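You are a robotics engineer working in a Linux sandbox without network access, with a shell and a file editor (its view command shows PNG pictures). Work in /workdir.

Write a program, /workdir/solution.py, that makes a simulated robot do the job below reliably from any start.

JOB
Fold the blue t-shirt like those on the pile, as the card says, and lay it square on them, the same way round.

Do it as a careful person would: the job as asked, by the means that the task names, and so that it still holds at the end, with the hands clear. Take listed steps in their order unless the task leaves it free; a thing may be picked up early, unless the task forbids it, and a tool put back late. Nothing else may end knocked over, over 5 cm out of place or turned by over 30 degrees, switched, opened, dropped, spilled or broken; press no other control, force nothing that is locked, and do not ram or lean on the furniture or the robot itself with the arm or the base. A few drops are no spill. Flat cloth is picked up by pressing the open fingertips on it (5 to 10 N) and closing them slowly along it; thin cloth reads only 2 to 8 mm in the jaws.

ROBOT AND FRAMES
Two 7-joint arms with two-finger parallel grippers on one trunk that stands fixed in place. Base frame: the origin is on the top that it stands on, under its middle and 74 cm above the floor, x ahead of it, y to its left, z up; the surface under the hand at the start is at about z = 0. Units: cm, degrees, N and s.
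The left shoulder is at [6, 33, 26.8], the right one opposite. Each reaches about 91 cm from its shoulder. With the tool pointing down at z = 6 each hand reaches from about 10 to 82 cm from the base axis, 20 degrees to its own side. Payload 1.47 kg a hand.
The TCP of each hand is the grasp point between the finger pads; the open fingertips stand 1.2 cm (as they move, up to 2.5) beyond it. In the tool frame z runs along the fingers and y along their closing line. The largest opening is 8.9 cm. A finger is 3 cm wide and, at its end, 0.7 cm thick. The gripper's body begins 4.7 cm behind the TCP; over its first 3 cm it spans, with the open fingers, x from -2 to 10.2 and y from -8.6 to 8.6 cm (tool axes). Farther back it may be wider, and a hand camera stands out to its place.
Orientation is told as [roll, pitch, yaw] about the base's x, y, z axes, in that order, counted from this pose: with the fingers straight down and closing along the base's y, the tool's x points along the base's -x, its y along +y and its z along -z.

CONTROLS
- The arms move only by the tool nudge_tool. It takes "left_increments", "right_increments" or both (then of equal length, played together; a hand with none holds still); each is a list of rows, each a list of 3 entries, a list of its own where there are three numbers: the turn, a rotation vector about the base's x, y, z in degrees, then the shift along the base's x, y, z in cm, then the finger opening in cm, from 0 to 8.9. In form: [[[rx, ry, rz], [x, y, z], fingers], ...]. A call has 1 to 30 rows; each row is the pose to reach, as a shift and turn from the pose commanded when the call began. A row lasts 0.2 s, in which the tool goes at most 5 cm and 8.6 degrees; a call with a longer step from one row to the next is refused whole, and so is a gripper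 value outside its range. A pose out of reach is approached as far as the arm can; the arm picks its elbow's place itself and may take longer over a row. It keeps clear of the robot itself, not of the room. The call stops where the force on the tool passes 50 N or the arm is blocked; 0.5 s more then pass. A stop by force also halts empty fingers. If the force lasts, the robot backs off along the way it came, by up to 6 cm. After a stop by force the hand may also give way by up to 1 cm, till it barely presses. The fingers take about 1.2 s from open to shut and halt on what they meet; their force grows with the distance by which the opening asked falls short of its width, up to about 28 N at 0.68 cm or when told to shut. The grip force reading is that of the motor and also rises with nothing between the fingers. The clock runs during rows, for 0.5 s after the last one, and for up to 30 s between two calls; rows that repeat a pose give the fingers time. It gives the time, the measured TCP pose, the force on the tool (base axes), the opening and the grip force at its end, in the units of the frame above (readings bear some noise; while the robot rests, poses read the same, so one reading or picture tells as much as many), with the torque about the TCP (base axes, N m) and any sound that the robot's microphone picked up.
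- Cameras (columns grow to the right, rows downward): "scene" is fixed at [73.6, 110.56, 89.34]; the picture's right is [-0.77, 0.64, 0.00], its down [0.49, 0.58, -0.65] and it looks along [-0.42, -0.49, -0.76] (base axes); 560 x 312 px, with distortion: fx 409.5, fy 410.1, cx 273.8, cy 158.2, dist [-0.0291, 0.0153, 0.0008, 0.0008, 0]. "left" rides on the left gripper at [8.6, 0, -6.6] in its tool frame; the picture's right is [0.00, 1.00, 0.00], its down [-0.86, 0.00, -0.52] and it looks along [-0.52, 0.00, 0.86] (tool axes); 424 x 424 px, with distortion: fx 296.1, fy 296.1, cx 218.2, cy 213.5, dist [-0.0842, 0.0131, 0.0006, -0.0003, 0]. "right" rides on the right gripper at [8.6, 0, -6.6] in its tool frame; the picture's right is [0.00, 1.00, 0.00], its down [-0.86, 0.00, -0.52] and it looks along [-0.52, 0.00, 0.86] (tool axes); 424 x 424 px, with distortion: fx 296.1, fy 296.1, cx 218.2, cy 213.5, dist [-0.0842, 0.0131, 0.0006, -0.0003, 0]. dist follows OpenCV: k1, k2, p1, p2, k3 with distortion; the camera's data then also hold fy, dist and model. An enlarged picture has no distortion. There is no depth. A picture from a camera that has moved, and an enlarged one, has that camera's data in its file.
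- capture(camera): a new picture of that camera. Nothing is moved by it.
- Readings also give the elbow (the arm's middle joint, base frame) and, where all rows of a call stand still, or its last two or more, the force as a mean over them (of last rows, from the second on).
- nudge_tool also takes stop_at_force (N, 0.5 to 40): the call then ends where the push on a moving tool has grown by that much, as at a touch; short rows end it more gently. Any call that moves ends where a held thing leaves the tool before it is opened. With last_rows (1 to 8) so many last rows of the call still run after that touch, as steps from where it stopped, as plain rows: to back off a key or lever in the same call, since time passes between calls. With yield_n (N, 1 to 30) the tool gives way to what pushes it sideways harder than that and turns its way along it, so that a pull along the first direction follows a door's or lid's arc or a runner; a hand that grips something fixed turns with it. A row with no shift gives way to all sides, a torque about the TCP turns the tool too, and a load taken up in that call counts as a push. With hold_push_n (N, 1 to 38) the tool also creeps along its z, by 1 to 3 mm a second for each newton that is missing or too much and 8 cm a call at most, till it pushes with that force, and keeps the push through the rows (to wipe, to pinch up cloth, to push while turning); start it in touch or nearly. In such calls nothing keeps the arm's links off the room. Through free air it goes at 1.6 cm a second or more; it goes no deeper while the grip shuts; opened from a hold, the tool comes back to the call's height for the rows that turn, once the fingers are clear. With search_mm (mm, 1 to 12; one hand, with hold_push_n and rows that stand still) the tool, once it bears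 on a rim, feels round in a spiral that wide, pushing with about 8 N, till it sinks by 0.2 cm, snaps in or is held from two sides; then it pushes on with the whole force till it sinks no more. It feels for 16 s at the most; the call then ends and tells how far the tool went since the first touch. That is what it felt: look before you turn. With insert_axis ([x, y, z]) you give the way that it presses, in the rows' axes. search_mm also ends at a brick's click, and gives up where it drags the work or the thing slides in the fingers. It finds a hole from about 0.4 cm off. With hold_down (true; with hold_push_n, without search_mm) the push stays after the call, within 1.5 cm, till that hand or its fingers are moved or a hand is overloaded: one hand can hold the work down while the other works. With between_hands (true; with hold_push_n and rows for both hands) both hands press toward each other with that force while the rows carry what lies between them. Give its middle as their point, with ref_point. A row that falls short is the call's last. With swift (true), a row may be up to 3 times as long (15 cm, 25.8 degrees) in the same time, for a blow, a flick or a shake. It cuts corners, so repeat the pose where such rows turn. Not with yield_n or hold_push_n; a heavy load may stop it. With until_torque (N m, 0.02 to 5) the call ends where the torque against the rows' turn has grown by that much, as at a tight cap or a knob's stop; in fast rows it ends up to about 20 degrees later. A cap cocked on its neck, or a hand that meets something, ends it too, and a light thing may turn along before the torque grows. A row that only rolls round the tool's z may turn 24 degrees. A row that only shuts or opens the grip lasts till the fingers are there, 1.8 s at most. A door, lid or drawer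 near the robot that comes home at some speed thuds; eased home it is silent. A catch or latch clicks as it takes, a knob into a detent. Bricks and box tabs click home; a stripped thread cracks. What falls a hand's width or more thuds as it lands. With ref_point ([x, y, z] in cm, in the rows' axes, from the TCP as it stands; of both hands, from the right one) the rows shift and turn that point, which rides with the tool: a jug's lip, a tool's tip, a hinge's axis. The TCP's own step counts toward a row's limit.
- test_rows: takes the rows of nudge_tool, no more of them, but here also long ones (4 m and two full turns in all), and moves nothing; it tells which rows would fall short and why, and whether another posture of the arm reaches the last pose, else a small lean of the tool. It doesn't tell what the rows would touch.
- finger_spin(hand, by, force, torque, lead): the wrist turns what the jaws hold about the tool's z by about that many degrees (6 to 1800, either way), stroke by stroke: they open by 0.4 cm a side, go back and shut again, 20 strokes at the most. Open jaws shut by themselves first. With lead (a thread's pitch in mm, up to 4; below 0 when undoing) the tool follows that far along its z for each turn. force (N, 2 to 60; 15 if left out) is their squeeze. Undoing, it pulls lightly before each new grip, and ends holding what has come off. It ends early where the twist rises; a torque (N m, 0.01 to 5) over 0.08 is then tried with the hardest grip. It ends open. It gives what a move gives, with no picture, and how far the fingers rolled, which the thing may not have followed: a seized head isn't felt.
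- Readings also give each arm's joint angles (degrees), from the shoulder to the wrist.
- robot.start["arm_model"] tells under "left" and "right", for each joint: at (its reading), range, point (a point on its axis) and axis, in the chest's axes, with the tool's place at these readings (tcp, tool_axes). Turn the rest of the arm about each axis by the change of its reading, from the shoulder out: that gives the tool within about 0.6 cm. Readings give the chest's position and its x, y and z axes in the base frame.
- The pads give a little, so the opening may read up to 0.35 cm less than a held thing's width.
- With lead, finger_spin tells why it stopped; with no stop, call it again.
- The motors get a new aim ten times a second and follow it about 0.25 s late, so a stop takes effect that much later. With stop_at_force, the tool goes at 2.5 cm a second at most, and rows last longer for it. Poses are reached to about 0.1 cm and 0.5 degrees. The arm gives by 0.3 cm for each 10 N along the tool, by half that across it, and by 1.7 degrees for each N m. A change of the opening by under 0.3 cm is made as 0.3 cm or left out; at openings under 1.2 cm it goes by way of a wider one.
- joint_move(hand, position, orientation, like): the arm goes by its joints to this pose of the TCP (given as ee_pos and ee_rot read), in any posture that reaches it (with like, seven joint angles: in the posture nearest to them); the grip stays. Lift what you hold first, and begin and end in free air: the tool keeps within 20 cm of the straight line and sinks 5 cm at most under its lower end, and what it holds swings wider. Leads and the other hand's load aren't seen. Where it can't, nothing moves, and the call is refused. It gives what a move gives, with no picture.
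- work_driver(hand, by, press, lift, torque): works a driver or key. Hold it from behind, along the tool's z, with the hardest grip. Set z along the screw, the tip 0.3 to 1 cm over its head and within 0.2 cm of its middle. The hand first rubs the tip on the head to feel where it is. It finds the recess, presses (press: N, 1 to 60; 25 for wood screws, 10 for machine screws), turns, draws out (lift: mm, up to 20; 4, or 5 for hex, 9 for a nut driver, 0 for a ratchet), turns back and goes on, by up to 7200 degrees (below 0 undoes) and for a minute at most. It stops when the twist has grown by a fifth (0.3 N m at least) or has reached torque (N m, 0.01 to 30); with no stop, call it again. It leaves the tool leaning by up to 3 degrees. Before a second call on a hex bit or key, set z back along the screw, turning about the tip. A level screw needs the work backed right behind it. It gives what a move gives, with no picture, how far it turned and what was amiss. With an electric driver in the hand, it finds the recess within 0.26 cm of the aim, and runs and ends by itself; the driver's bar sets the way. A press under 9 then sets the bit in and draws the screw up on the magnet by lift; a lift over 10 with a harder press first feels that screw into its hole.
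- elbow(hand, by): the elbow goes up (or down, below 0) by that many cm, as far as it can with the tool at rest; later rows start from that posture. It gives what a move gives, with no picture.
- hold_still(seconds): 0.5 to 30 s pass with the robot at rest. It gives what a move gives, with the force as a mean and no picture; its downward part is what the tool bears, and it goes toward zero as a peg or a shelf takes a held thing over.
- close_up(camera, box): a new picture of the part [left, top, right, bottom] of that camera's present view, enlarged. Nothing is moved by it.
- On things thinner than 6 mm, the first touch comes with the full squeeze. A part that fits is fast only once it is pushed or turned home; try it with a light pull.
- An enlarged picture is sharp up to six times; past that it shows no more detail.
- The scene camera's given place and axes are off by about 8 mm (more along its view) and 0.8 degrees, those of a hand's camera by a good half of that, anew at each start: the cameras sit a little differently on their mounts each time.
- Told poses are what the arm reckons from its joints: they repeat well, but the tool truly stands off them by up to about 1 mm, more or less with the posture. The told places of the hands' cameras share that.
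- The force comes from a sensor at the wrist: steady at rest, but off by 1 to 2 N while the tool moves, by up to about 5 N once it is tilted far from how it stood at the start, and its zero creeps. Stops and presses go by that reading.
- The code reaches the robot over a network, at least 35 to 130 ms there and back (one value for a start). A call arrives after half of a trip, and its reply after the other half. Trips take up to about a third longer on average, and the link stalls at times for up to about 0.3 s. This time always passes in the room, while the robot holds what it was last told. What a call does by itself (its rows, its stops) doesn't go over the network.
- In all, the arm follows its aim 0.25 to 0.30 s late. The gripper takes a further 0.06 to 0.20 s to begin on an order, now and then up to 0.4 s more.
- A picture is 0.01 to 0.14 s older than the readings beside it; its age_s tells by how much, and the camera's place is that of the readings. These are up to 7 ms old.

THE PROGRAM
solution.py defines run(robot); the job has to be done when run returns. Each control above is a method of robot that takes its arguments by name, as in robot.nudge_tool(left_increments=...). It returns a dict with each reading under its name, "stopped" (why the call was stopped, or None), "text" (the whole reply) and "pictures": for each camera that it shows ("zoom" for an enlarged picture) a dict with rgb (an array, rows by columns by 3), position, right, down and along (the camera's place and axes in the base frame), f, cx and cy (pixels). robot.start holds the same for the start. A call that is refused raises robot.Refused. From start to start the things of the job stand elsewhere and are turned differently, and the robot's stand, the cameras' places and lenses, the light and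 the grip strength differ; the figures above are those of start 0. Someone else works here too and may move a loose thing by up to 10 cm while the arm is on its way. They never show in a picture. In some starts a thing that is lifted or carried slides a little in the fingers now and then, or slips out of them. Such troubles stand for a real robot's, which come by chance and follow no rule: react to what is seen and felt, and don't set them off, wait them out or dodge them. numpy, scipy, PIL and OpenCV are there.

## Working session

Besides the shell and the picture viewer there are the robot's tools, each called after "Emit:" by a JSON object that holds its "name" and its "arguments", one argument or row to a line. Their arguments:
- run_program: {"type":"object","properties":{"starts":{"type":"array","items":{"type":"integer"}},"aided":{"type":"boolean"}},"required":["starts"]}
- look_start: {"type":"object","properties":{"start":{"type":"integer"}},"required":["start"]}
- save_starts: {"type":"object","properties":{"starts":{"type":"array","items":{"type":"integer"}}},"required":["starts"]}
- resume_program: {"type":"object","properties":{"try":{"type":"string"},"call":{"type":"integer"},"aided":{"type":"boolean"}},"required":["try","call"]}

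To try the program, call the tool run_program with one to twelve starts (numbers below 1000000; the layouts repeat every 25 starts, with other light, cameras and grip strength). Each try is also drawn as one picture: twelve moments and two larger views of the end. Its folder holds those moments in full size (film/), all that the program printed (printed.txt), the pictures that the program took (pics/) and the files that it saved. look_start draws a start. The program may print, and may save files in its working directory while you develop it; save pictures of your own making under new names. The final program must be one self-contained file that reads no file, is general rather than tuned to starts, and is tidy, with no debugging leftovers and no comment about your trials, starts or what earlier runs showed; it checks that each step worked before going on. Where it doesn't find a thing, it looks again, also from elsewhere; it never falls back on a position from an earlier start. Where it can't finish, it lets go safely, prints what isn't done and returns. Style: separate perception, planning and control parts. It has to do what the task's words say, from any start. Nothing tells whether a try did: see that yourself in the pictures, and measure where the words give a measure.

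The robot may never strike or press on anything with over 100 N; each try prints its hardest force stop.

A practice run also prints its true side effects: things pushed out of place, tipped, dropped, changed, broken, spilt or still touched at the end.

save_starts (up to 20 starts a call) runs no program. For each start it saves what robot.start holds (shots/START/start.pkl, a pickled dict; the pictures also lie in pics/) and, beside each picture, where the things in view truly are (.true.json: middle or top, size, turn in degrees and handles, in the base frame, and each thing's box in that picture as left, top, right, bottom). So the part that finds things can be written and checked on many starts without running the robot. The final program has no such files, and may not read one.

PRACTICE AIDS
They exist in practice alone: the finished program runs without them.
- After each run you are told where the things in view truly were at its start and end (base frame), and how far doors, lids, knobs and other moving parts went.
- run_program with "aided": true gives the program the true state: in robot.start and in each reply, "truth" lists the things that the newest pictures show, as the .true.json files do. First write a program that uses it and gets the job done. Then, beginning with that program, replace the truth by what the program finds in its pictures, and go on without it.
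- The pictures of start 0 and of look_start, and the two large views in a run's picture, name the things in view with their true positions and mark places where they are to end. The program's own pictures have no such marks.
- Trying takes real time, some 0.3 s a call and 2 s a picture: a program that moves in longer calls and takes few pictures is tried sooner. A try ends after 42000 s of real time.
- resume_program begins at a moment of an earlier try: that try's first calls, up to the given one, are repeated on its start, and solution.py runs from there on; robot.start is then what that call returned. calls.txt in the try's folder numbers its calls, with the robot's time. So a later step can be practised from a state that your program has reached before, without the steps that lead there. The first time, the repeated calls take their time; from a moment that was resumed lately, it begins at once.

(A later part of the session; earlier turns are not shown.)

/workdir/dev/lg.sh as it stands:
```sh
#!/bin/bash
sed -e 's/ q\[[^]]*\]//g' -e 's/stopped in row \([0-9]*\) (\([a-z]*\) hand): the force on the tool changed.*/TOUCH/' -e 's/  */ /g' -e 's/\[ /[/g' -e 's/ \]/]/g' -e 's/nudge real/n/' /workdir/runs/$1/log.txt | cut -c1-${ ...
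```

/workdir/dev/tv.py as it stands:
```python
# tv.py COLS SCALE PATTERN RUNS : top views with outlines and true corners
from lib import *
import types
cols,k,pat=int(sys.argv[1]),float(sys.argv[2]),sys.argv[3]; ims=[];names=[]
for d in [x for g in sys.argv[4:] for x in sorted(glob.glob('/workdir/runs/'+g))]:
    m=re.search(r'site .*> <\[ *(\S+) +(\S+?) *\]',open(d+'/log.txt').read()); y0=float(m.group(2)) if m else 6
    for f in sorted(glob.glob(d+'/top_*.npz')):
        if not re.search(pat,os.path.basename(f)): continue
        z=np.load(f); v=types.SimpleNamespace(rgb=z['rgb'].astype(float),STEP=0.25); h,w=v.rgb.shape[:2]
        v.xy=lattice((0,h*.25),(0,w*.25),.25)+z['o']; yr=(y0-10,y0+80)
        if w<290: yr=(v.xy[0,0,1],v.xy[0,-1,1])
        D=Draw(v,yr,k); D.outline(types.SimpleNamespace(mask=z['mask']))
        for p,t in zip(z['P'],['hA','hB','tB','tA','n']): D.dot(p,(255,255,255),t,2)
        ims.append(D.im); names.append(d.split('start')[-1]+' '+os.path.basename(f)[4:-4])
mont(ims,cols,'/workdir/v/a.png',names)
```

View /workdir/v/a.png

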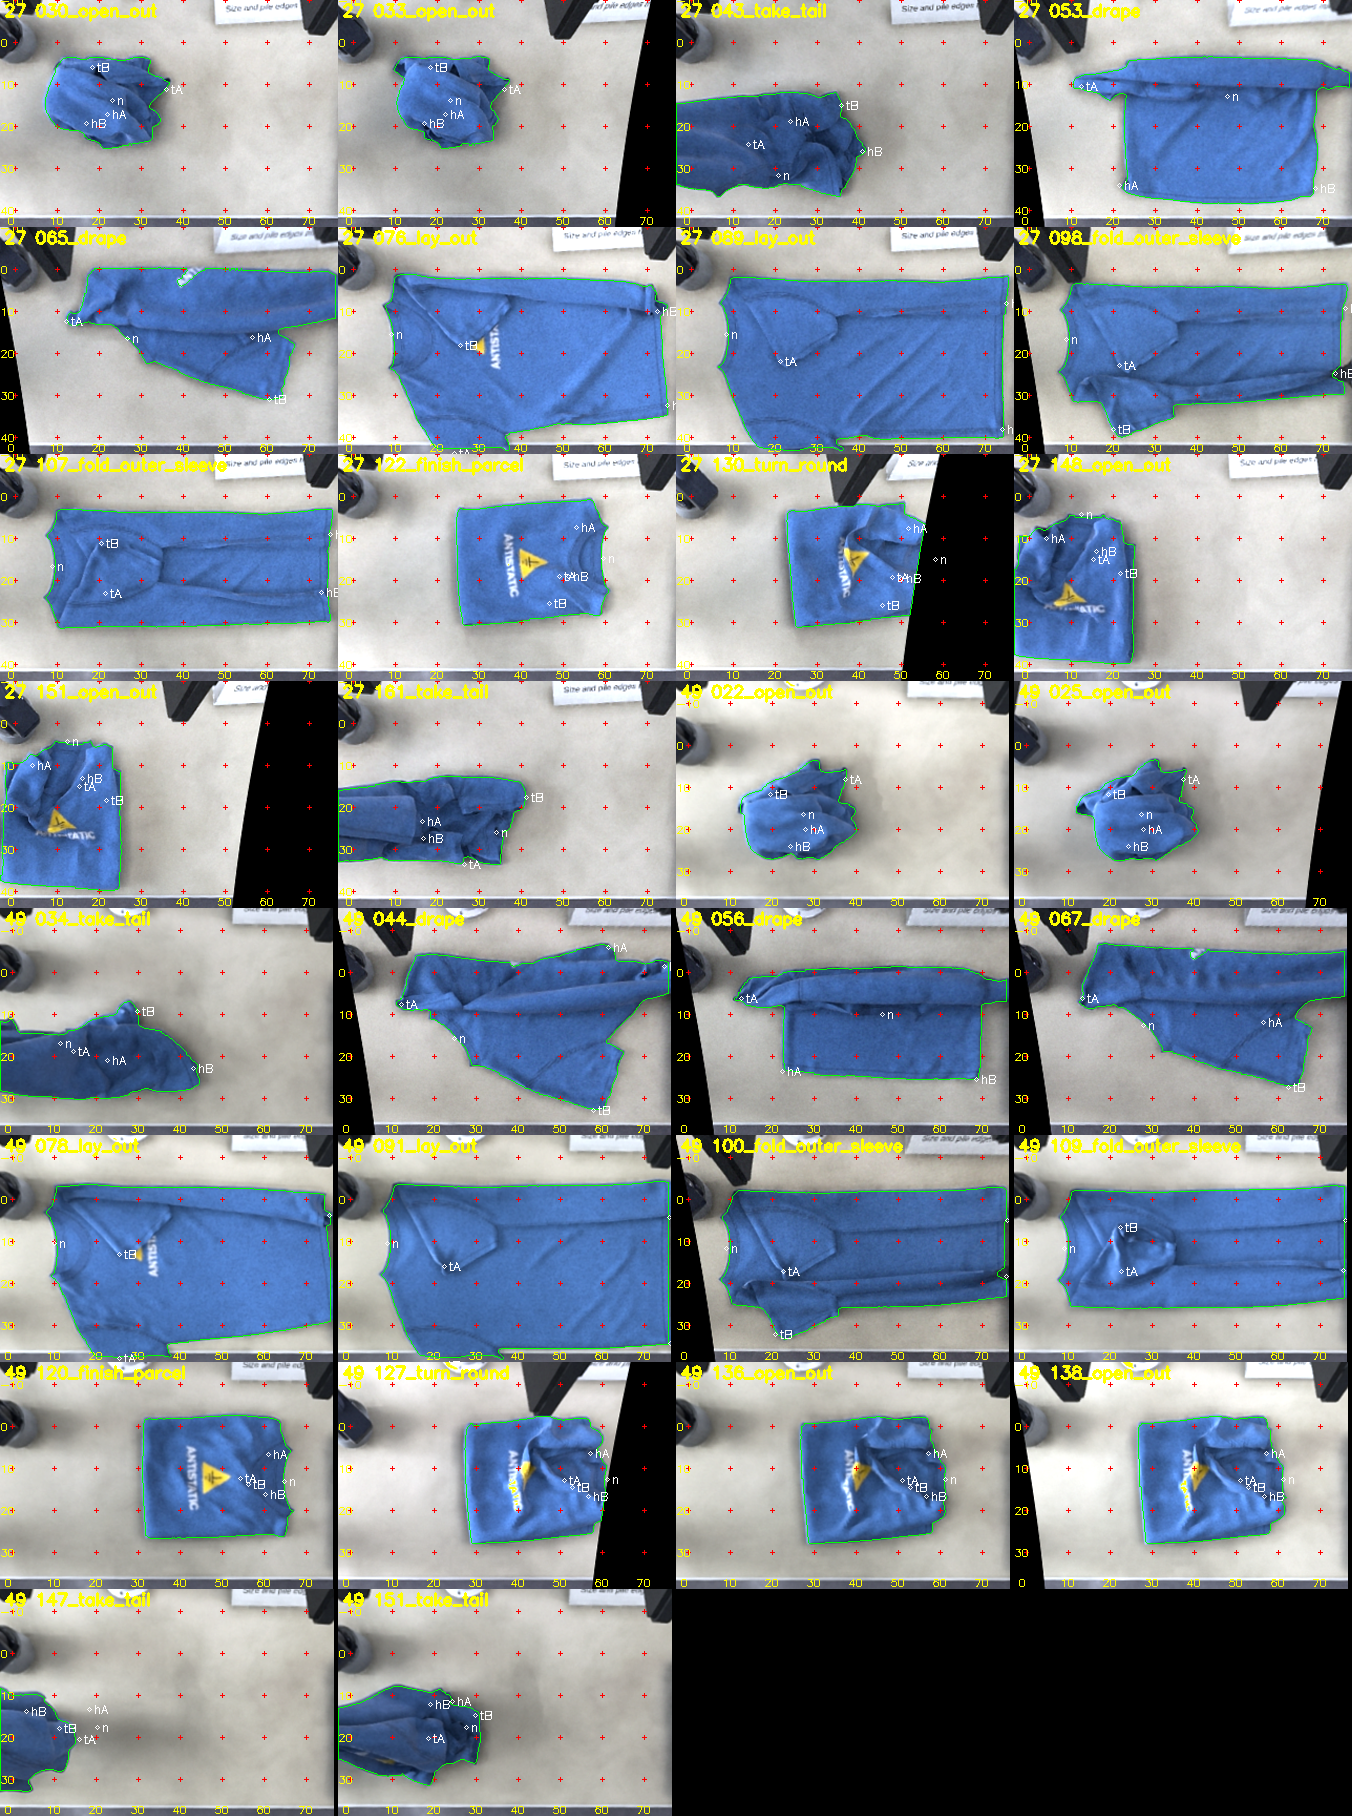

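```bash
cd /workdir; for s in 27 49 29 37 34 39 41 42 30 45; do echo "== $s"; cat runs/032_start$s/log.txt | awk '/>> turn_round/{f=1} /^>> slide_pile|^>> start_over/{f=0} f' | sed -e 's/stopped in row \([0-9]*\) (\([a-z]*\) hand): the force on the tool changed.*/TOUCH/' -e 's/  */ /g' -e 's/\[ /[/g' -e 's/ \]/]/g' -e 's/nudge real/n/' -e 's/TRUTH.*open/open/' | grep -v '^>> slide' | ( if [ $s = 27 ]; then cut -c1-260; else sed -e 's/ q\[[^]]*\]//g' | grep -v '| l' | cut -c1-150; fi ); done
```

```text
== 27
>> turn_round (<[15.5 42.6] -85.8 [36.3 28.]>)
#123 n 1 t=343.6 | l [21. 46.5 56.] F[0.2 -0.1 -0.4] o8.89 q[12, 0, -3, 59, 17, 108, -28] 
#124 n 4 t=349.2 | r [13.6 39.4 2.2] F[-0.2 -0.4 -0.4] o8.89 q[-72, -69, 106, 89, 68, 74, 64] 
#125 n 36 t=351.5 | r [13.8 39.6 -0.6] F[-0.3 -1. 1.8] o8.93 q[-73, -71, 108, 89, 70, 72, 63] TOUCH
#126 n 37 t=353.1 | r [14.1 38.3 -0.6] F[-0.1 -1.3 2.3] o8.89 q[-71, -68, 110, 94, 68, 68, 62] stopped in row 6 (right hand): the arm was blocked (arm near the robot's body); the commanded pose is now the 
#127 n 65 t=357.3 | r [14.2 38.4 13.8] F[-0.1 -0.4 -0.5] o8.89 q[-72, -50, 108, 89, 48, 76, -18] 
#128 n 3 t=362.1 | l [23.5 8. 48.] F[0.2 -0.2 -0.5] o8.89 q[26, -13, 39, 86, 1, 86, 21] | r [58.5 -17.9 35.1] F[-0.4 -0.4 -0.3] o8.89 q[-54, -32, 7, 121, 4, 89, -47] 
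#129 joint real 1 t=363.7 | l [23.5 8. 48.] F[0.2 -0.1 -0.4] o8.89 q[66, -9, 6, 86, -7, 87, 27] 
#130 pic left open 0.26 top 6.3 
 parcel <[15.7 39.8] -84.4 [33.1 27.9]> mark <[0.7 -1.] 5.5 > collar False
#131 n 2 t=366.5 | l [21.1 46.5 56.] F[0.4 -0.2 -0.4] o8.89 q[45, 0, -37, 59, 17, 108, -29] 
#132 n 20 t=371.9 | r [14.1 36.5 2.2] F[-0.1 -0.5 -0.4] o8.89 q[-68, -62, 109, 99, 64, 68, 61] 
#133 n 43 t=374.1 | r [14.1 36.6 -0.5] F[-0.3 -0.6 1.8] o8.89 q[-70, -63, 113, 98, 64, 65, 61] TOUCH
#134 n 168 t=380.7 | r [23.1 20.4 -0.8] F[-0.7 1.7 8.1] o9.01 q[-55, -35, 111, 139, 56, 40, -36] 
#135 n 68 t=383.6 | r [26. 8.7 -0.9] F[-0.7 1.6 7.8] o9.01 q[-26, -82, 91, 159, 88, 82, -54] right hand out of reach, approached as far as the arm can: row 6 (row 6: the arm would meet the robot's body; short by 0.4 cm and 0.0 degrees)
#136 n 20 t=384.4 | r [26.1 8.7 -0.8] F[-1.2 1.5 7.4] o9.01 q[-26, -82, 91, 159, 88, 82, -54] right hand out of reach, approached as far as the arm can: row 1 (row 1: the arm would meet the robot's body; short by 3.7 cm and 1.0 degrees)
#137 n 19 t=385.2 | l [21.2 43.6 55.3] F[0.1 -0.4 -0.4] o8.89 q[49, -5, -31, 66, 11, 104, -23] | r [26.1 8.7 -0.8] F[-0.9 1.5 7.2] o9.01 q[-26, -82, 91, 159, 88, 82, -54] right hand out of reach, approached as far as the arm can: row 1 (row 1: the arm would me
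#138 joint real 40 t=386.5 | l [21.2 43.6 55.4] F[0.3 -0.1 -0.5] o8.89 q[30, -6, -12, 69, 8, 102, -23] stopped (right hand): the arm was blocked (arm near the robot's body); the commanded pose is now the measured 
#139 joint real 71 t=389.1 | r [26.1 9. -0.5] F[2.1 -0. 9.2] o9.04 q[-2, -9, 57, 166, 23, 20, 32] 
!! turn_round Trouble('the left hand has no room to look')
!! attempt Trouble('the left hand has no room to look')
== 49
>> turn_round (<[11.8 48.5] -88.8 [35.4 29.]>)
#122 n 9 t=350.4 | r [10. 45.5 2.2] F[-0.1 1.1 -0.2] o8.87 
#123 n 36 t=352.6 | r [9.9 45.5 -0.5] F[0.1 1.2 1.8] o8.87 TOUCH
#124 n 46 t=354.5 | r [10.8 42.1 -0.5] F[0.6 0.5 2.3] o8.87 stopped in row 7 (right hand): the arm was blocked (arm near the robot's body); the comman
#125 n 74 t=357.9 | r [10.8 42. 13.9] F[0.1 1.1 -0.4] o8.87 
#127 pic left open 0.27 top 5.7 
!! turn_round Trouble('the folded shirt does not show its front')
!! attempt Trouble('the folded shirt does not show its front')
== 29
>> turn_round (<[10. 49.3] -87.8 [37.1 29.]>)
#116 n 3 t=314.9 | r [8.2 46.3 2.2] F[-0. 1. 0.4] o8.88 
#117 n 31 t=317.2 | r [8.1 46.2 -0.5] F[0.4 0.6 2.2] o8.88 TOUCH
#118 n 44 t=319.4 | r [10.1 39.2 -0.6] F[-0. 0.6 3.1] o8.88 stopped in row 8 (right hand): the arm was blocked (arm near the robot's body); the comman
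#119 n 63 t=323.6 | r [10.1 39. 13.8] F[0.3 0.6 0.2] o8.88 
#121 pic left open 0.28 top 5.0 
 parcel <[11.5 41.8] -83.6 [36.2 29.1]> mark <[1.1 0.] -2.0 > collar True
#123 n 16 t=337.2 | r [9.9 38.5 2.2] F[0.1 1.1 0.2] o8.88 
#124 n 37 t=339.5 | r [9.9 38.7 -0.6] F[0.1 0.5 2.7] o8.93 TOUCH
#125 n 153 t=346.1 | r [18.6 25.6 -0.9] F[-0.4 2.9 8.] o9.04 
#126 n 31 t=347.7 | r [21.3 15.6 -0.9] F[-0.4 3.3 8.] o9.04 
#127 n 18 t=348.9 | r [21.5 15.2 7.4] F[-0.1 1.3 0.4] o8.88 stopped in row 3 (right hand): the held thing left the tool; the commanded pose is now the
#128 n 1 t=349.9 | r [21.3 15.5 14.] F[-0.1 1. 0.5] o8.88 
#130 pic left open 0.28 top 4.8 
 parcel <[18.1 17.5] 1.9 [36.2 28.4]> mark <[2.1 -0.3] 0.0 > collar True
 = turn_round <[18.1 17.5] 1.9 [36.2 28.4]>
== 37
>> turn_round (<[12.8 51.] -84.2 [37.2 28.9]>)
#125 n 8 t=354.2 | r [11.1 47.8 2.2] F[-0.1 0.4 0.3] o8.9 
#126 n 43 t=356.5 | r [11.1 47.9 -0.3] F[0.1 0.1 2.4] o8.9 TOUCH
#127 n 185 t=363.2 | r [18.7 33.2 -0.8] F[-0.6 2.1 7.3] o8.96 
#128 n 92 t=365.6 | r [21.6 14.6 -0.8] F[-0.6 2.3 7.4] o8.96 
#129 n 34 t=367.1 | r [21.7 14.3 13.7] F[-0.4 0.3 -0.2] o8.9 
#131 pic left open 0.3 top 3.7 
 parcel <[18.9 16.] -18.8 [36.9 28.6]> mark <[0.4 -0.2] 2.0 > collar True
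#133 n 3 t=377.9 | r [21.2 13.1 2.2] F[-0.5 0.2 0.] o8.9 
#134 n 48 t=380.1 | r [21.1 13.3 -0.4] F[-0.1 0.4 2.9] o8.93 TOUCH
#135 n 149 t=385.1 | r [21.5 14.4 -0.7] F[-1.1 2.3 7.4] o8.99 
#136 n 24 t=386.3 | r [21.6 14.1 8.4] F[-0.3 0.3 0.5] o8.9 stopped in row 3 (right hand): the held thing left the tool; the commanded pose is now the 
#137 n 28 t=388.2 | r [21.5 14.3 13.9] F[-0.1 0.3 0.2] o8.9 
#139 pic left open 0.29 top 3.7 
 parcel <[18.8 16.4] 1.5 [36.9 28.5]> mark <[0.4 -0.4] 1.0 > collar True
 = turn_round <[18.8 16.4] 1.5 [36.9 28.5]>
== 34
>> turn_round (<[10.4 49.4] -87.6 [36.1 29.]>)
#114 n 3 t=319.0 | r [8.5 46.2 2.2] F[-0.1 0. -0.5] o8.88 
#115 n 30 t=321.2 | r [8.5 46.4 -0.4] F[0.1 -0.1 1.8] o8.88 TOUCH
#116 n 174 t=328.0 | r [18. 29.4 -0.7] F[-0.9 2.2 6.7] o9.0 
#117 n 44 t=330.0 | r [21.5 15.5 -0.8] F[-0.4 2.4 7.7] o9.07 
#118 n 23 t=331.2 | r [21.6 15. 8.4] F[-0.1 0.6 -0.1] o8.88 stopped in row 3 (right hand): the held thing left the tool; the commanded pose is now the
#119 n 18 t=332.2 | r [21.5 15.5 14.1] F[0.1 0.4 0.] o8.88 
#121 joint real 75 t=339.4 | r [58.5 -15.2 35.1] F[0.1 0.2 -0.1] o8.88 
#122 pic left open 0.3 top 3.7 
 parcel <[18.2 17.4] 1.3 [35.6 28.8]> mark <[0.7 0.3] 2.0 > collar True
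 = turn_round <[18.2 17.4] 1.3 [35.6 28.8]>
== 39
>> turn_round (<[11.8 50.5] -85.7 [36.7 28.7]>)
#118 n 9 t=315.2 | r [10. 47.4 2.2] F[0.1 0.4 0.3] o8.87 
#119 n 38 t=317.4 | r [10. 47.4 -0.4] F[0.1 0.1 2.6] o8.87 TOUCH
#120 n 180 t=324.0 | r [18. 33.1 -0.7] F[-0.2 2.1 6.7] o8.99 
#121 n 59 t=326.4 | r [21.7 14.6 -0.7] F[0. 2.3 7.5] o9.04 
#122 n 21 t=327.5 | r [21.7 14.2 8.4] F[0.2 0.4 0.3] o8.87 stopped in row 3 (right hand): the held thing left the tool; the commanded pose is now the 
#123 n 17 t=328.7 | r [21.6 14.6 14.1] F[0.1 0.2 0.1] o8.87 
#125 pic left open 0.29 top 3.6 
 parcel <[18.9 16.7] 2.7 [36.5 28.9]> mark <[0.5 0.2] 2.0 > collar True
 = turn_round <[18.9 16.7] 2.7 [36.5 28.9]>
== 41
>> turn_round (<[16.7 42.7] -84.9 [35.1 30.2]>)
#124 n 6 t=360.9 | r [14.9 39.5 2.2] F[0.1 -0.3 -0.6] o8.88 
#125 n 36 t=363.2 | r [15. 39.7 -0.6] F[-0.5 -0.2 1.5] o8.88 TOUCH
#126 n 167 t=369.9 | r [22.8 23.6 -0.9] F[-0.3 1.7 7.8] o9.05 
#127 n 51 t=372.1 | r [25.9 6.3 -0.9] F[0.3 1.7 6.6] o9.05 
#128 n 19 t=373.2 | r [25.9 6. 8.4] F[-0.1 -0.4 -0.3] o8.88 stopped in row 3 (right hand): the held thing left the tool; the commanded pose is now the
#129 n 1 t=374.3 | r [25.9 6.3 14.1] F[0.4 0.1 -0.3] o8.88 
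#132 joint real 3 t=383.2 | r [58.6 -18. 35.] F[0.4 -0.4 -0.2] o8.88 
#133 pic left open 0.3 top 3.7 
 parcel <[23.5 8.4] -2.3 [35.3 30.1]> mark <[1. -0.3] 1.0 > collar True
 = turn_round <[23.5 8.4] -2.3 [35.3 30.1]>
== 42
>> turn_round (<[14.3 37.2] -82.6 [36. 28.9]>)
#121 n 3 t=333.5 | r [12.7 34. 2.1] F[0.2 -0.1 -0.3] o8.88 
#122 n 27 t=335.8 | r [12.7 33.9 -0.5] F[0.2 0.1 1.8] o8.88 TOUCH
#123 n 157 t=342.4 | r [20.2 23.2 -0.7] F[-0.2 1.3 6.7] o8.99 
#124 n 41 t=344.0 | r [22.5 12.8 -0.8] F[0.1 1.3 8.] o9.09 
#125 n 20 t=345.1 | r [22.6 12.4 8.4] F[-0.1 -0.9 0.1] o8.88 stopped in row 3 (right hand): the held thing left the tool; the commanded pose is now th
#126 n 1 t=346.1 | r [22.4 12.9 14.1] F[0.5 -0.2 0.3] o8.88 
#129 joint real 2 t=354.6 | r [58.3 -15.5 35.] F[0.2 -0.5 0.1] o8.88 
#130 pic left open 0.29 top 3.8 
 parcel <[19.6 14.6] 5.9 [35.3 29.]> mark <[1.2 0.3] 3.0 > collar True
 = turn_round <[19.6 14.6] 5.9 [35.3 29.]>
== 30
>> turn_round (<[18.7 42.5] -85.6 [36.5 27.6]>)
#113 n 3 t=321.0 | r [16.9 39.4 2.3] F[-0.3 0. -0.4] o8.85 
#114 n 34 t=323.2 | r [16.9 39.4 -0.5] F[-0.9 -0.3 1.4] o8.89 TOUCH
#115 n 157 t=329.8 | r [23.2 25.7 -0.8] F[-0.8 2. 7.6] o9.01 
#116 n 56 t=332.2 | r [25.6 6.6 -0.8] F[-0.9 1.9 6.6] o9.01 
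#117 n 21 t=333.3 | r [25.6 6.2 9.3] F[-0.5 -0.2 -1.1] o8.85 stopped in row 3 (right hand): the held thing left the tool; the commanded pose is now th
#118 n 25 t=335.1 | r [25.5 6.5 13.9] F[-0.4 0.2 -0.2] o8.85 
#121 joint real 68 t=343.6 | r [58.6 -17.9 35.] F[-0.4 -0.1 -0.6] o8.85 
#122 pic left open 0.29 top 3.7 
 parcel <[22.5 8.5] 3.5 [36.2 27.5]> mark <[0.4 -0.5] 1.5 > collar True
 = turn_round <[22.5 8.5] 3.5 [36.2 27.5]>
== 45
>> turn_round (<[15.9 43.2] -85.6 [36.7 30.]>)
#132 n 4 t=389.7 | r [14.2 40.1 2.2] F[-0.1 0.4 -0.3] o8.83 
#133 n 46 t=392.1 | r [14.1 40.2 -0.7] F[-0.1 -0.7 2.6] o8.88 TOUCH
#134 n 185 t=398.7 | r [22.9 23.4 -0.8] F[-0.4 1.9 6.8] o8.99 
#135 n 54 t=401.2 | r [26.2 6.6 -0.8] F[-0.6 1.9 6.8] o8.99 
#136 n 20 t=402.3 | r [26.2 6.4 8.3] F[-0. 0.4 0.1] o8.83 stopped in row 3 (right hand): the held thing left the tool; the commanded pose is now the m
#137 n 3 t=403.4 | r [26.2 6.6 14.] F[-0.1 0.1 0.2] o8.83 
#140 joint real 3 t=412.4 | r [58.7 -18. 35.] F[0.1 0.1 0.7] o8.83 
#141 pic left open 0.3 top 3.6 
 parcel <[23. 8.8] 6.0 [37.1 30.6]> mark <[1.1 1.6] -3.5 > collar True
 = turn_round <[23. 8.8] 6.0 [37.1 30.6]>
```

```bash
cd /workdir; for s in 27 49 29 37 34 41; do echo "== $s"; cat runs/032_start$s/log.txt | awk '/>> fold_outer_sleeve/{f=1} /^>> slide_pile|^>> start_over/{f=0} f' | sed -e 's/stopped in row \([0-9]*\) (\([a-z]*\) hand): the force on the tool changed.*/TOUCH/' -e 's/  */ /g' -e 's/\[ /[/g' -e 's/ \]/]/g' -e 's/nudge real [0-9]* t=[0-9.]*/n/' -e 's/TRUTH.*//' -e 's/| l [^|]*|/|/' -e 's/F\[[^]]*\] //' | grep -E '\| r|REFUSED|^>> [ft]' | head -32 | cut -c1-190; done | head -150
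```

```text
== 27
>> fold_outer_sleeve (<[15.8 6.9] -0.1 >)
#96 n | r [21.1 28.6 52.] o8.85 q[20, 7, 52, 62, -29, 106, 107] 
#97 joint real 39 t=274.4 | r [21. 28.5 52.] o8.85 q[67, 4, -1, 62, -22, 104, 103] 
#99 n | r [38.2 23.3 2.2] o3.46 q[61, 14, -30, 134, 13, 33, -23] 
#100 n | r [38.1 23.5 0.2] o3.46 q[60, 17, -27, 135, 16, 29, -25] TOUCH
#101 n | r [38.1 23.5 0.2] o0.42 q[59, 18, -27, 134, 16, 30, -25] 
#102 n | r [12.9 23.5 2.8] o0.34 q[81, 14, -17, 132, 7, 33, 13] 
#103 n | r [8.4 23.5 15.1] o2.47 q[84, 3, -15, 122, 1, 55, 23] 
#105 n | r [58.5 -18. 35.] o8.89 q[47, -65, -41, 117, -41, 114, 7] 
#106 joint real 1 t=302.6 | r [58.5 -18. 34.9] o8.89 q[-12, -34, -20, 121, -11, 91, -30] 
>> fold_across (<[16.6 7.6] -0.1 >)
#109 n | r [29.5 11.6 2.3] o3.8 q[-18, -17, 66, 160, 32, 31, 63] 
#111 n | r [29.5 11.7 0.4] o3.8 q[-26, -10, 73, 161, 26, 24, 68] TOUCH
#112 n | r [29.5 11.9 0.4] o0.49 q[-27, -10, 74, 160, 25, 24, 68] 
#117 n | r [31.8 0.5 16.9] o0.27 q[-67, 19, 111, 134, -14, 99, 99] 
#119 n | r [27.6 55.2 1.9] o0.23 q[-112, -72, 128, 51, 52, 64, 68] 
#120 n | r [27.2 60.3 14.1] o2.43 q[-111, -64, 126, 51, 52, 57, 68] 
>> finish_parcel ()
#121 n | r [58.5 -17.9 35.] o8.89 q[-46, -31, 2, 121, 1, 89, -44] 
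>> turn_round (<[15.5 42.6] -85.8 [36.3 28.]>)
#124 n | r [13.6 39.4 2.2] o8.89 q[-72, -69, 106, 89, 68, 74, 64] 
#125 n | r [13.8 39.6 -0.6] o8.93 q[-73, -71, 108, 89, 70, 72, 63] TOUCH
#126 n | r [14.1 38.3 -0.6] o8.89 q[-71, -68, 110, 94, 68, 68, 62] stopped in row 6 (right hand): the arm was blocked (arm near the robot's body); the commanded pose is now the 
#127 n | r [14.2 38.4 13.8] o8.89 q[-72, -50, 108, 89, 48, 76, -18] 
#128 n | r [58.5 -17.9 35.1] o8.89 q[-54, -32, 7, 121, 4, 89, -47] 
#132 n | r [14.1 36.5 2.2] o8.89 q[-68, -62, 109, 99, 64, 68, 61] 
#133 n | r [14.1 36.6 -0.5] o8.89 q[-70, -63, 113, 98, 64, 65, 61] TOUCH
#134 n | r [23.1 20.4 -0.8] o9.01 q[-55, -35, 111, 139, 56, 40, -36] 
#135 n | r [26. 8.7 -0.9] o9.01 q[-26, -82, 91, 159, 88, 82, -54] right hand out of reach, approached as far as the arm can: row 6 (row 6: the arm would meet the robot's body; short by 0.4 c
#136 n | r [26.1 8.7 -0.8] o9.01 q[-26, -82, 91, 159, 88, 82, -54] right hand out of reach, approached as far as the arm can: row 1 (row 1: the arm would meet the robot's body; short by 3.7 
#137 n | r [26.1 8.7 -0.8] o9.01 q[-26, -82, 91, 159, 88, 82, -54] right hand out of reach, approached as far as the arm can: row 1 (row 1: the arm would meet the robot's body; short by 4.2 
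#139 joint real 71 t=389.1 | r [26.1 9. -0.5] o9.04 q[-2, -9, 57, 166, 23, 20, 32] 
== 49
>> fold_outer_sleeve (<[10.4 7.5] 0.1 >)
#98 n | r [15.8 29.4 51.9] o8.87 q[35, 13, 48, 55, -35, 110, 114] 
#99 joint real 42 t=286.6 | r [15.8 29.4 52.] o8.84 q[75, 9, -4, 56, -23, 106, 108] 
#101 n | r [31.7 24.1 2.2] o3.45 q[64, 13, -24, 136, 9, 32, -12] 
#102 n | r [31.6 24.3 0.2] o3.48 q[63, 16, -22, 136, 12, 29, -15] TOUCH
#103 n | r [31.6 24.3 0.2] o0.32 q[62, 16, -22, 135, 12, 29, -14] 
#104 n | r [7.5 24.2 2.8] o0.29 q[82, 17, -12, 126, 6, 36, 20] 
#105 n | r [3.1 24.3 15.1] o2.49 q[84, 8, -10, 115, 1, 56, 28] 
#107 n | r [58.7 -15. 35.] o8.87 q[50, -62, -42, 116, -39, 111, 9] 
#108 joint real 1 t=313.5 | r [58.6 -15. 34.9] o8.87 q[-7, -33, -20, 121, -11, 91, -24] 
>> fold_across (<[11.5 8.] 0.8 >)
#111 n | r [23.9 12. 2.3] o3.83 q[-17, -22, 76, 158, 41, 34, 66] 
#113 n | r [23.9 12.1 0.4] o3.83 q[-26, -17, 85, 158, 38, 28, 68] TOUCH
#114 n | r [23.9 12.2 0.4] o0.35 q[-26, -17, 85, 158, 39, 27, 68] 
#115 n | r [24.4 6.2 16.8] o0.32 q[-56, -17, 101, 122, 11, 100, 79] 
#117 n | r [24.5 60.6 2.1] o0.29 q[-112, -75, 131, 50, 59, 51, 70] 
#118 n | r [24.5 65.6 13.9] o2.49 q[-111, -68, 131, 50, 60, 41, 68] 
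>> finish_parcel ()
#119 n | r [58.6 -15. 35.] o8.87 q[-48, -31, 7, 121, 3, 89, -41] 
>> turn_round (<[11.8 48.5] -88.8 [35.4 29.]>)
#122 n | r [10. 45.5 2.2] o8.87 q[-84, -74, 109, 66, 67, 78, 77] 
#123 n | r [9.9 45.5 -0.5] o8.87 q[-84, -76, 111, 67, 68, 76, 77] TOUCH
#124 n | r [10.8 42.1 -0.5] o8.87 q[-77, -73, 110, 80, 69, 73, 70] stopped in row 7 (right hand): the arm was blocked (arm near the robot's body); the commanded pose is now the 
#125 n | r [10.8 42. 13.9] o8.87 q[-79, -57, 110, 75, 52, 81, -17] 
#126 n | r [58.6 -15.1 35.] o8.87 q[-58, -32, 14, 121, 7, 90, -45] 
== 29
>> fold_outer_sleeve (<[10.6 8.1] -0.1 >)
#87 n | r [15.7 29.5 52.1] o8.88 q[37, 13, 47, 55, -35, 109, 114] 
#88 joint real 32 t=240.8 | r [15.7 29.5 52.] o8.88 q[77, 9, -7, 56, -22, 105, 108] 
#90 n | r [31.4 24.7 2.2] o3.52 q[65, 14, -25, 135, 11, 32, -13] 
#91 n | r [31.2 24.7 0.2] o3.55 q[64, 17, -23, 135, 14, 29, -14] TOUCH
#92 n | r [31.2 24.7 0.2] o0.32 q[64, 17, -23, 135, 13, 29, -14] 
#93 n | r [7.4 24.7 2.8] o0.32 q[83, 18, -13, 125, 7, 37, 19] 
#94 n | r [2.9 24.8 15.] o2.53 q[85, 9, -12, 114, 2, 56, 27] 
#96 n | r [58.6 -14.9 35.] o8.88 q[51, -63, -42, 117, -40, 112, 11] 
#97 joint real 2 t=266.6 | r [58.6 -15. 35.] o8.88 q[-7, -34, -20, 121, -11, 91, -25] 
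>> fold_across (<[11.6 8.8] 0.8 >)
#100 n | r [23.9 12.5 2.2] o3.76 q[-18, -20, 77, 157, 38, 33, 68] 
#102 n | r [23.9 12.7 0.3] o3.76 q[-29, -15, 87, 158, 35, 26, 70] TOUCH
#103 n | r [23.9 12.9 0.4] o0.24 q[-29, -15, 88, 157, 35, 26, 71] 
#104 n | r [24. 12.4 0.5] o3.76 q[-26, -15, 85, 158, 35, 27, 70] 
#105 n | r [23.1 13.2 2.2] o3.76 q[-20, -18, 79, 156, 35, 32, 71] 
#107 n | r [23.1 13.2 0.4] o3.76 q[-31, -13, 90, 157, 32, 26, 73] TOUCH
#108 n | r [23. 13.4 0.4] o0.61 q[-31, -13, 90, 156, 32, 26, 73] 
#109 n | r [23.5 5.1 16.7] o0.51 q[-52, -12, 100, 124, 9, 99, 84] 
#111 n | r [22.4 59.9 2.1] o0.45 q[-110, -74, 130, 50, 59, 52, 70] 
#112 n | r [22.4 64.9 13.8] o2.43 q[-110, -68, 129, 50, 61, 44, 68] 
>> finish_parcel ()
#113 n | r [58.6 -14.9 35.1] o8.88 q[-44, -31, 4, 121, 2, 90, -40] 
>> turn_round (<[10. 49.3] -87.8 [37.1 29.]>)
#116 n | r [8.2 46.3 2.2] o8.88 q[-87, -74, 111, 60, 66, 79, 80] 
#117 n | r [8.1 46.2 -0.5] o8.88 q[-86, -76, 112, 61, 67, 76, 79] TOUCH
#118 n | r [10.1 39.2 -0.6] o8.88 q[-71, -68, 112, 89, 66, 68, 67] stopped in row 8 (right hand): the arm was blocked (arm near the robot's body); the commanded pose is now the 
#119 n | r [10.1 39. 13.8] o8.88 q[-73, -51, 111, 84, 47, 76, -16] 
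#120 n | r [58.6 -14.9 35.1] o8.88 q[-50, -31, 8, 121, 4, 89, -42] 
#123 n | r [9.9 38.5 2.2] o8.88 q[-70, -65, 111, 90, 63, 70, 67] 
#124 n | r [9.9 38.7 -0.6] o8.93 q[-72, -66, 114, 89, 64, 67, 67] TOUCH
#125 n | r [18.6 25.6 -0.9] o9.04 q[-62, -39, 119, 128, 53, 43, -32] 
== 37
>> fold_outer_sleeve (<[10.6 8.1] -0.5 >)
#101 n | r [16. 29.5 51.9] o8.9 q[35, 12, 46, 56, -34, 108, 113] 
#102 joint real 31 t=291.0 | r [15.9 29.5 52.] o8.9 q[76, 10, -6, 56, -22, 105, 108] 
#104 n | r [31.9 24.2 2.2] o3.52 q[66, 13, -26, 135, 11, 33, -13] 
#105 n | r [31.8 24.3 0.3] o3.52 q[65, 16, -24, 135, 13, 29, -15] TOUCH
#106 n | r [31.8 24.4 0.3] o0.45 q[64, 16, -23, 135, 14, 29, -15] 
#107 n | r [7.2 24.5 2.8] o0.45 q[84, 18, -14, 125, 7, 36, 20] 
#108 n | r [2.6 24.6 15.1] o2.53 q[87, 9, -12, 114, 2, 56, 28] 
#110 n | r [58.5 -15.3 35.] o8.9 q[51, -63, -42, 116, -40, 113, 11] 
#111 joint real 1 t=318.5 | r [58.5 -15.1 34.9] o8.9 q[-7, -34, -19, 121, -11, 91, -25] 
>> fold_across (<[11.4 8.6] -0.2 >)
#114 n | r [23.4 12.4 2.3] o3.78 q[-18, -22, 78, 157, 40, 34, 68] 
#116 n | r [23.3 12.6 0.4] o3.78 q[-28, -16, 88, 157, 38, 27, 70] TOUCH
#117 n | r [23.3 12.8 0.5] o0.35 q[-29, -17, 89, 157, 37, 28, 70] 
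#118 n | r [23.6 5.5 16.7] o0.29 q[-53, -15, 99, 123, 12, 100, 82] 
#120 n | r [24.5 60.4 2.2] o0.29 q[-112, -74, 131, 49, 58, 51, 71] 
#121 n | r [24.6 65.3 13.9] o2.5 q[-111, -68, 129, 50, 63, 43, 67] 
>> finish_parcel ()
#122 n | r [58.5 -15.2 35.] o8.9 q[-47, -31, 7, 121, 3, 90, -41] 
>> turn_round (<[12.8 51.] -84.2 [37.2 28.9]>)
#125 n | r [11.1 47.8 2.2] o8.9 q[-92, -75, 113, 57, 64, 79, 75] 
#126 n | r [11.1 47.9 -0.3] o8.9 q[-91, -77, 113, 58, 66, 76, 74] TOUCH
#127 n | r [18.7 33.2 -0.8] o8.96 q[-68, -56, 115, 110, 62, 57, -34] 
#128 n | r [21.6 14.6 -0.8] o8.96 q[-35, -41, 99, 149, 66, 44, -42] 
#129 n | r [21.7 14.3 13.7] o8.9 q[-15, -48, 63, 144, 45, 69, -33] 
#130 n | r [58.4 -15.1 35.] o8.9 q[-47, -31, 7, 121, 3, 90, -42] 
#133 n | r [21.2 13.1 2.2] o8.9 q[-26, -56, 87, 151, 70, 62, -19] 
#134 n | r [21.1 13.3 -0.4] o8.93 q[-29, -56, 94, 151, 75, 58, -21] TOUCH
#135 n | r [21.5 14.4 -0.7] o8.99 q[-34, -43, 98, 150, 68, 46, -41] 
#136 n | r [21.6 14.1 8.4] o8.9 q[-19, -47, 74, 148, 52, 62, -33] stopped in row 3 (right hand): the held thing left the tool; the commanded pose is now the measured one
#137 n | r [21.5 14.3 13.9] o8.9 q[-16, -50, 63, 144, 46, 70, -32] 
#138 n | r [58.5 -15.1 35.1] o8.9 q[-46, -31, 6, 121, 3, 90, -41] 
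== 34
>> fold_outer_sleeve (<[10.9 8.] 0.6 >)
#88 n | r [16. 29.4 52.] o8.88 q[38, 13, 46, 54, -35, 110, 113] 
#89 joint real 28 t=252.6 | r [16. 29.4 52.] o8.88 q[76, 10, -5, 55, -22, 106, 107] 
#91 n | r [32.7 24.7 2.2] o3.48 q[64, 14, -25, 134, 11, 33, -15] 
#92 n | r [32.5 24.9 0.3] o3.48 q[63, 17, -23, 134, 14, 29, -17] TOUCH
#93 n | r [32.6 25. 0.3] o0.28 q[63, 18, -23, 133, 14, 30, -17] 
#94 n | r [7.8 24.6 2.8] o0.28 q[83, 18, -14, 125, 7, 36, 18] 
#95 n | r [3.3 24.7 15.1] o2.48 q[86, 9, -12, 115, 2, 56, 26] 
#97 n | r [58.5 -15.2 34.9] o8.88 q[50, -62, -42, 117, -40, 112, 10] 
#99 joint real 1 t=277.3 | r [58.6 -15.2 35.] o8.88 q[-7, -33, -20, 121, -11, 91, -24] 
>> fold_across (<[11.6 8.7] 0.0 >)
#102 n | r [24.2 12.9 2.3] o3.8 q[-18, -18, 76, 157, 34, 32, 70] 
#104 n | r [24.3 12.9 0.4] o3.8 q[-29, -12, 86, 158, 29, 25, 74] TOUCH
#105 n | r [24.3 13.1 0.5] o0.48 q[-30, -12, 87, 157, 29, 25, 74] 
#106 n | r [24.6 5.9 16.8] o0.4 q[-57, -14, 103, 123, 9, 99, 81] 
#108 n | r [23.8 60.7 2.] o0.32 q[-111, -75, 131, 49, 59, 49, 70] 
#109 n | r [23.7 65.7 13.9] o2.52 q[-111, -68, 131, 50, 60, 40, 67] 
>> finish_parcel ()
#110 n | r [58.5 -15.1 35.1] o8.88 q[-117, 71, 139, 115, -45, 121, 19] 
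#111 joint real 3 t=312.7 | r [58.5 -15.1 35.] o8.88 q[-7, -33, -20, 121, -11, 91, -25] 
>> turn_round (<[10.4 49.4] -87.6 [36.1 29.]>)
#114 n | r [8.5 46.2 2.2] o8.88 q[41, 60, 35, 63, -33, 65, 118] 
#115 n | r [8.5 46.4 -0.4] o8.88 q[42, 62, 33, 62, -33, 63, 118] TOUCH
#116 n | r [18. 29.4 -0.7] o9.0 q[5, 38, 51, 120, -45, 42, 38] 
```

```bash
cd /workdir; dev/lg.sh 032_start43 200 | awk '/>> fold_across/{f=1} /^>> attempt/{f=0} f' | sed -e 's/TRUTH//'; dev/lg.sh 032_start32 200 | awk '/>> turn_over/{f=1} /^>> attempt/{f=0} f' | head -22; python dev/tv.py 3 1.3 'lay|fold|finish|turn' '032_start32' '032_start45'
```

```text
>> fold_across (<[16.8 7.3] 0.1 >)
#107 pic scene  [9.8 75.6 1.] [24.5 74.9 1.1] [11.5 20.5 2.] [23. 22.6 0.6] [17. 8.9 0.2] open 0.56 top 3.8 
>> pinch (l:Aim([4.7 11.8 0.] y0) r:Aim([29.2 11.5 0.] y0) 0.2)
#108 n 9 t=307.6 | l [4.7 11.8 2.2] F[0.2 1.1 0.9] o3.76 | r [29.1 11.5 2.3] F[0.3 0.3 -0.4] o3.83 
#109 n 36 t=309.8 | l [4.8 11.7 0.4] F[-0.4 0.6 3.7] o3.76 TOUCH
#110 n 37 t=311.6 | r [29.2 11.6 0.4] F[0.1 -0.3 2.2] o3.83 TOUCH
#111 n 132 t=317.5 | l [4.9 11.6 0.4] F[-0.4 1.4 7.] o0.73 | r [29.2 11.8 0.4] F[-0.8 0.1 9.8] o0.59 
 = folding_line <[20.1 -0.3] 2.9 >
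#112 n 30 t=318.9 | l [4.4 11.6 5.9] F[-0.6 0.4 0.2] o0.0 | r [29.5 11.4 5.8] F[-0.2 0.8 -0.8] o0.49 stopped in row 4 (left hand): the held thing left the tool; the commanded pose is now the measured 
!! fold_across Trouble('stopped in row 4 (left hand): the held thing left the tool; the commanded pose is now the measured one')
!! attempt Trouble('stopped in row 4 (left hand): the held thing left the tool; the commanded pose is now the measured one')
>> start_over ()
>> put_down ()
#113 n 95 t=324.5 | l [2.9 69.7 46.] F[-0.1 0.3 0.5] o8.88 
#114 n 110 t=331.5 | r [21. 24.6 61.6] F[-0.1 0.3 -1.6] o0.43 
#115 n 64 t=335.3 | r [21. 51.9 5.9] F[0.2 0.4 -0.2] o0.43 
#116 n 53 t=341.8 | r [58.5 -17.8 35.] F[-0.4 0.6 -0.5] o8.84 
>> turn_over (<[16.3 7.] 4.4 >)
>> pinch (l:Aim([26. 71.2 0.] y94) r:Aim([31.6 12.3 0.] y94))
#106 n 4 t=315.3 | l [26. 71.2 2.1] F[-0.1 0.1 -0.3] o3.44 | r [31.6 12.2 2.2] F[0.2 0.2 0.1] o3.52 
#107 n 17 t=317.4 | l [26. 71.3 0.3] F[0. 0.3 1.7] o3.48 TOUCH
#108 n 30 t=319.4 | r [31.6 12.4 0.3] F[0.1 0.7 2.7] o3.52 TOUCH
#109 n 120 t=325.3 | l [26.1 71.3 0.2] F[-1. 0.6 2.9] o0.28 | r [31.7 12.4 0.3] F[0.2 0.1 5.6] o0.4 
#110 n 43 t=328.3 | l [21.9 71.1 43.8] F[-0.3 -0.7 -1.2] o0.28 | r [27.6 12.1 43.8] F[0. 0.6 -0.6] o0.4 
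>> spread (59.2)
#111 n 33 t=331.2 | l [45.1 75. 56.] F[-0.5 -0.6 -1.5] o0.28 | r [45.1 15.9 55.9] F[-0.1 0.5 -1.1] o0.4 
#112 n 25 t=333.4 | l [45.1 77.8 56.] F[-0.7 -2.8 -1.3] o0.28 | r [45. 13.1 56.] F[0.1 2.3 -1.1] o0.4 TOUCH
 = spread 64.6
>> lay_out (63.2 0.0)
#113 n 98 t=340.1 | l [7.3 75.4 3.3] F[0.1 -1. 0.] o0.28 | r [7.3 12. 3.3] F[0.3 0.8 -0.5] o0.4 
#114 n 19 t=341.2 | l [3.3 75.4 2.] F[0.2 -0.9 -0.1] o0.28 | r [3.4 12.1 2.] F[0.4 0.8 -0.3] o0.4 
#115 n 22 t=342.9 | l [1.8 75.2 14.] F[-0.1 -0.4 -0.4] o2.48 | r [1.8 12.1 14.] F[0. 0. -0.4] o2.48 
#116 n 6 t=347.2 | l [21. 46.5 56.] F[-0.1 0.7 -0.1] o8.88 | r [58.5 -18. 35.1] F[-0.1 0.1 0.] o8.84 
#117 joint real 1 t=348.7 | r [58.6 -18. 35.] F[-0.1 0.1 -0.2] o8.84 
#118 pic left TRUTH [40.5 70.8 0.2] [10.7 74.3 0.4] [20.8 22.6 1.4] [43.1 22.6 -9.8] [16.9 9.6 0.2] open 0.75 top 2.7 
 = find_collar (<[17.4 7.8] -1.2 > 1.1)
!! lay_out Trouble('the shirt does not lie open')
!! turn_over Trouble('the shirt does not lie open')
!! open_out Trouble('the shirt does not lie open')
```

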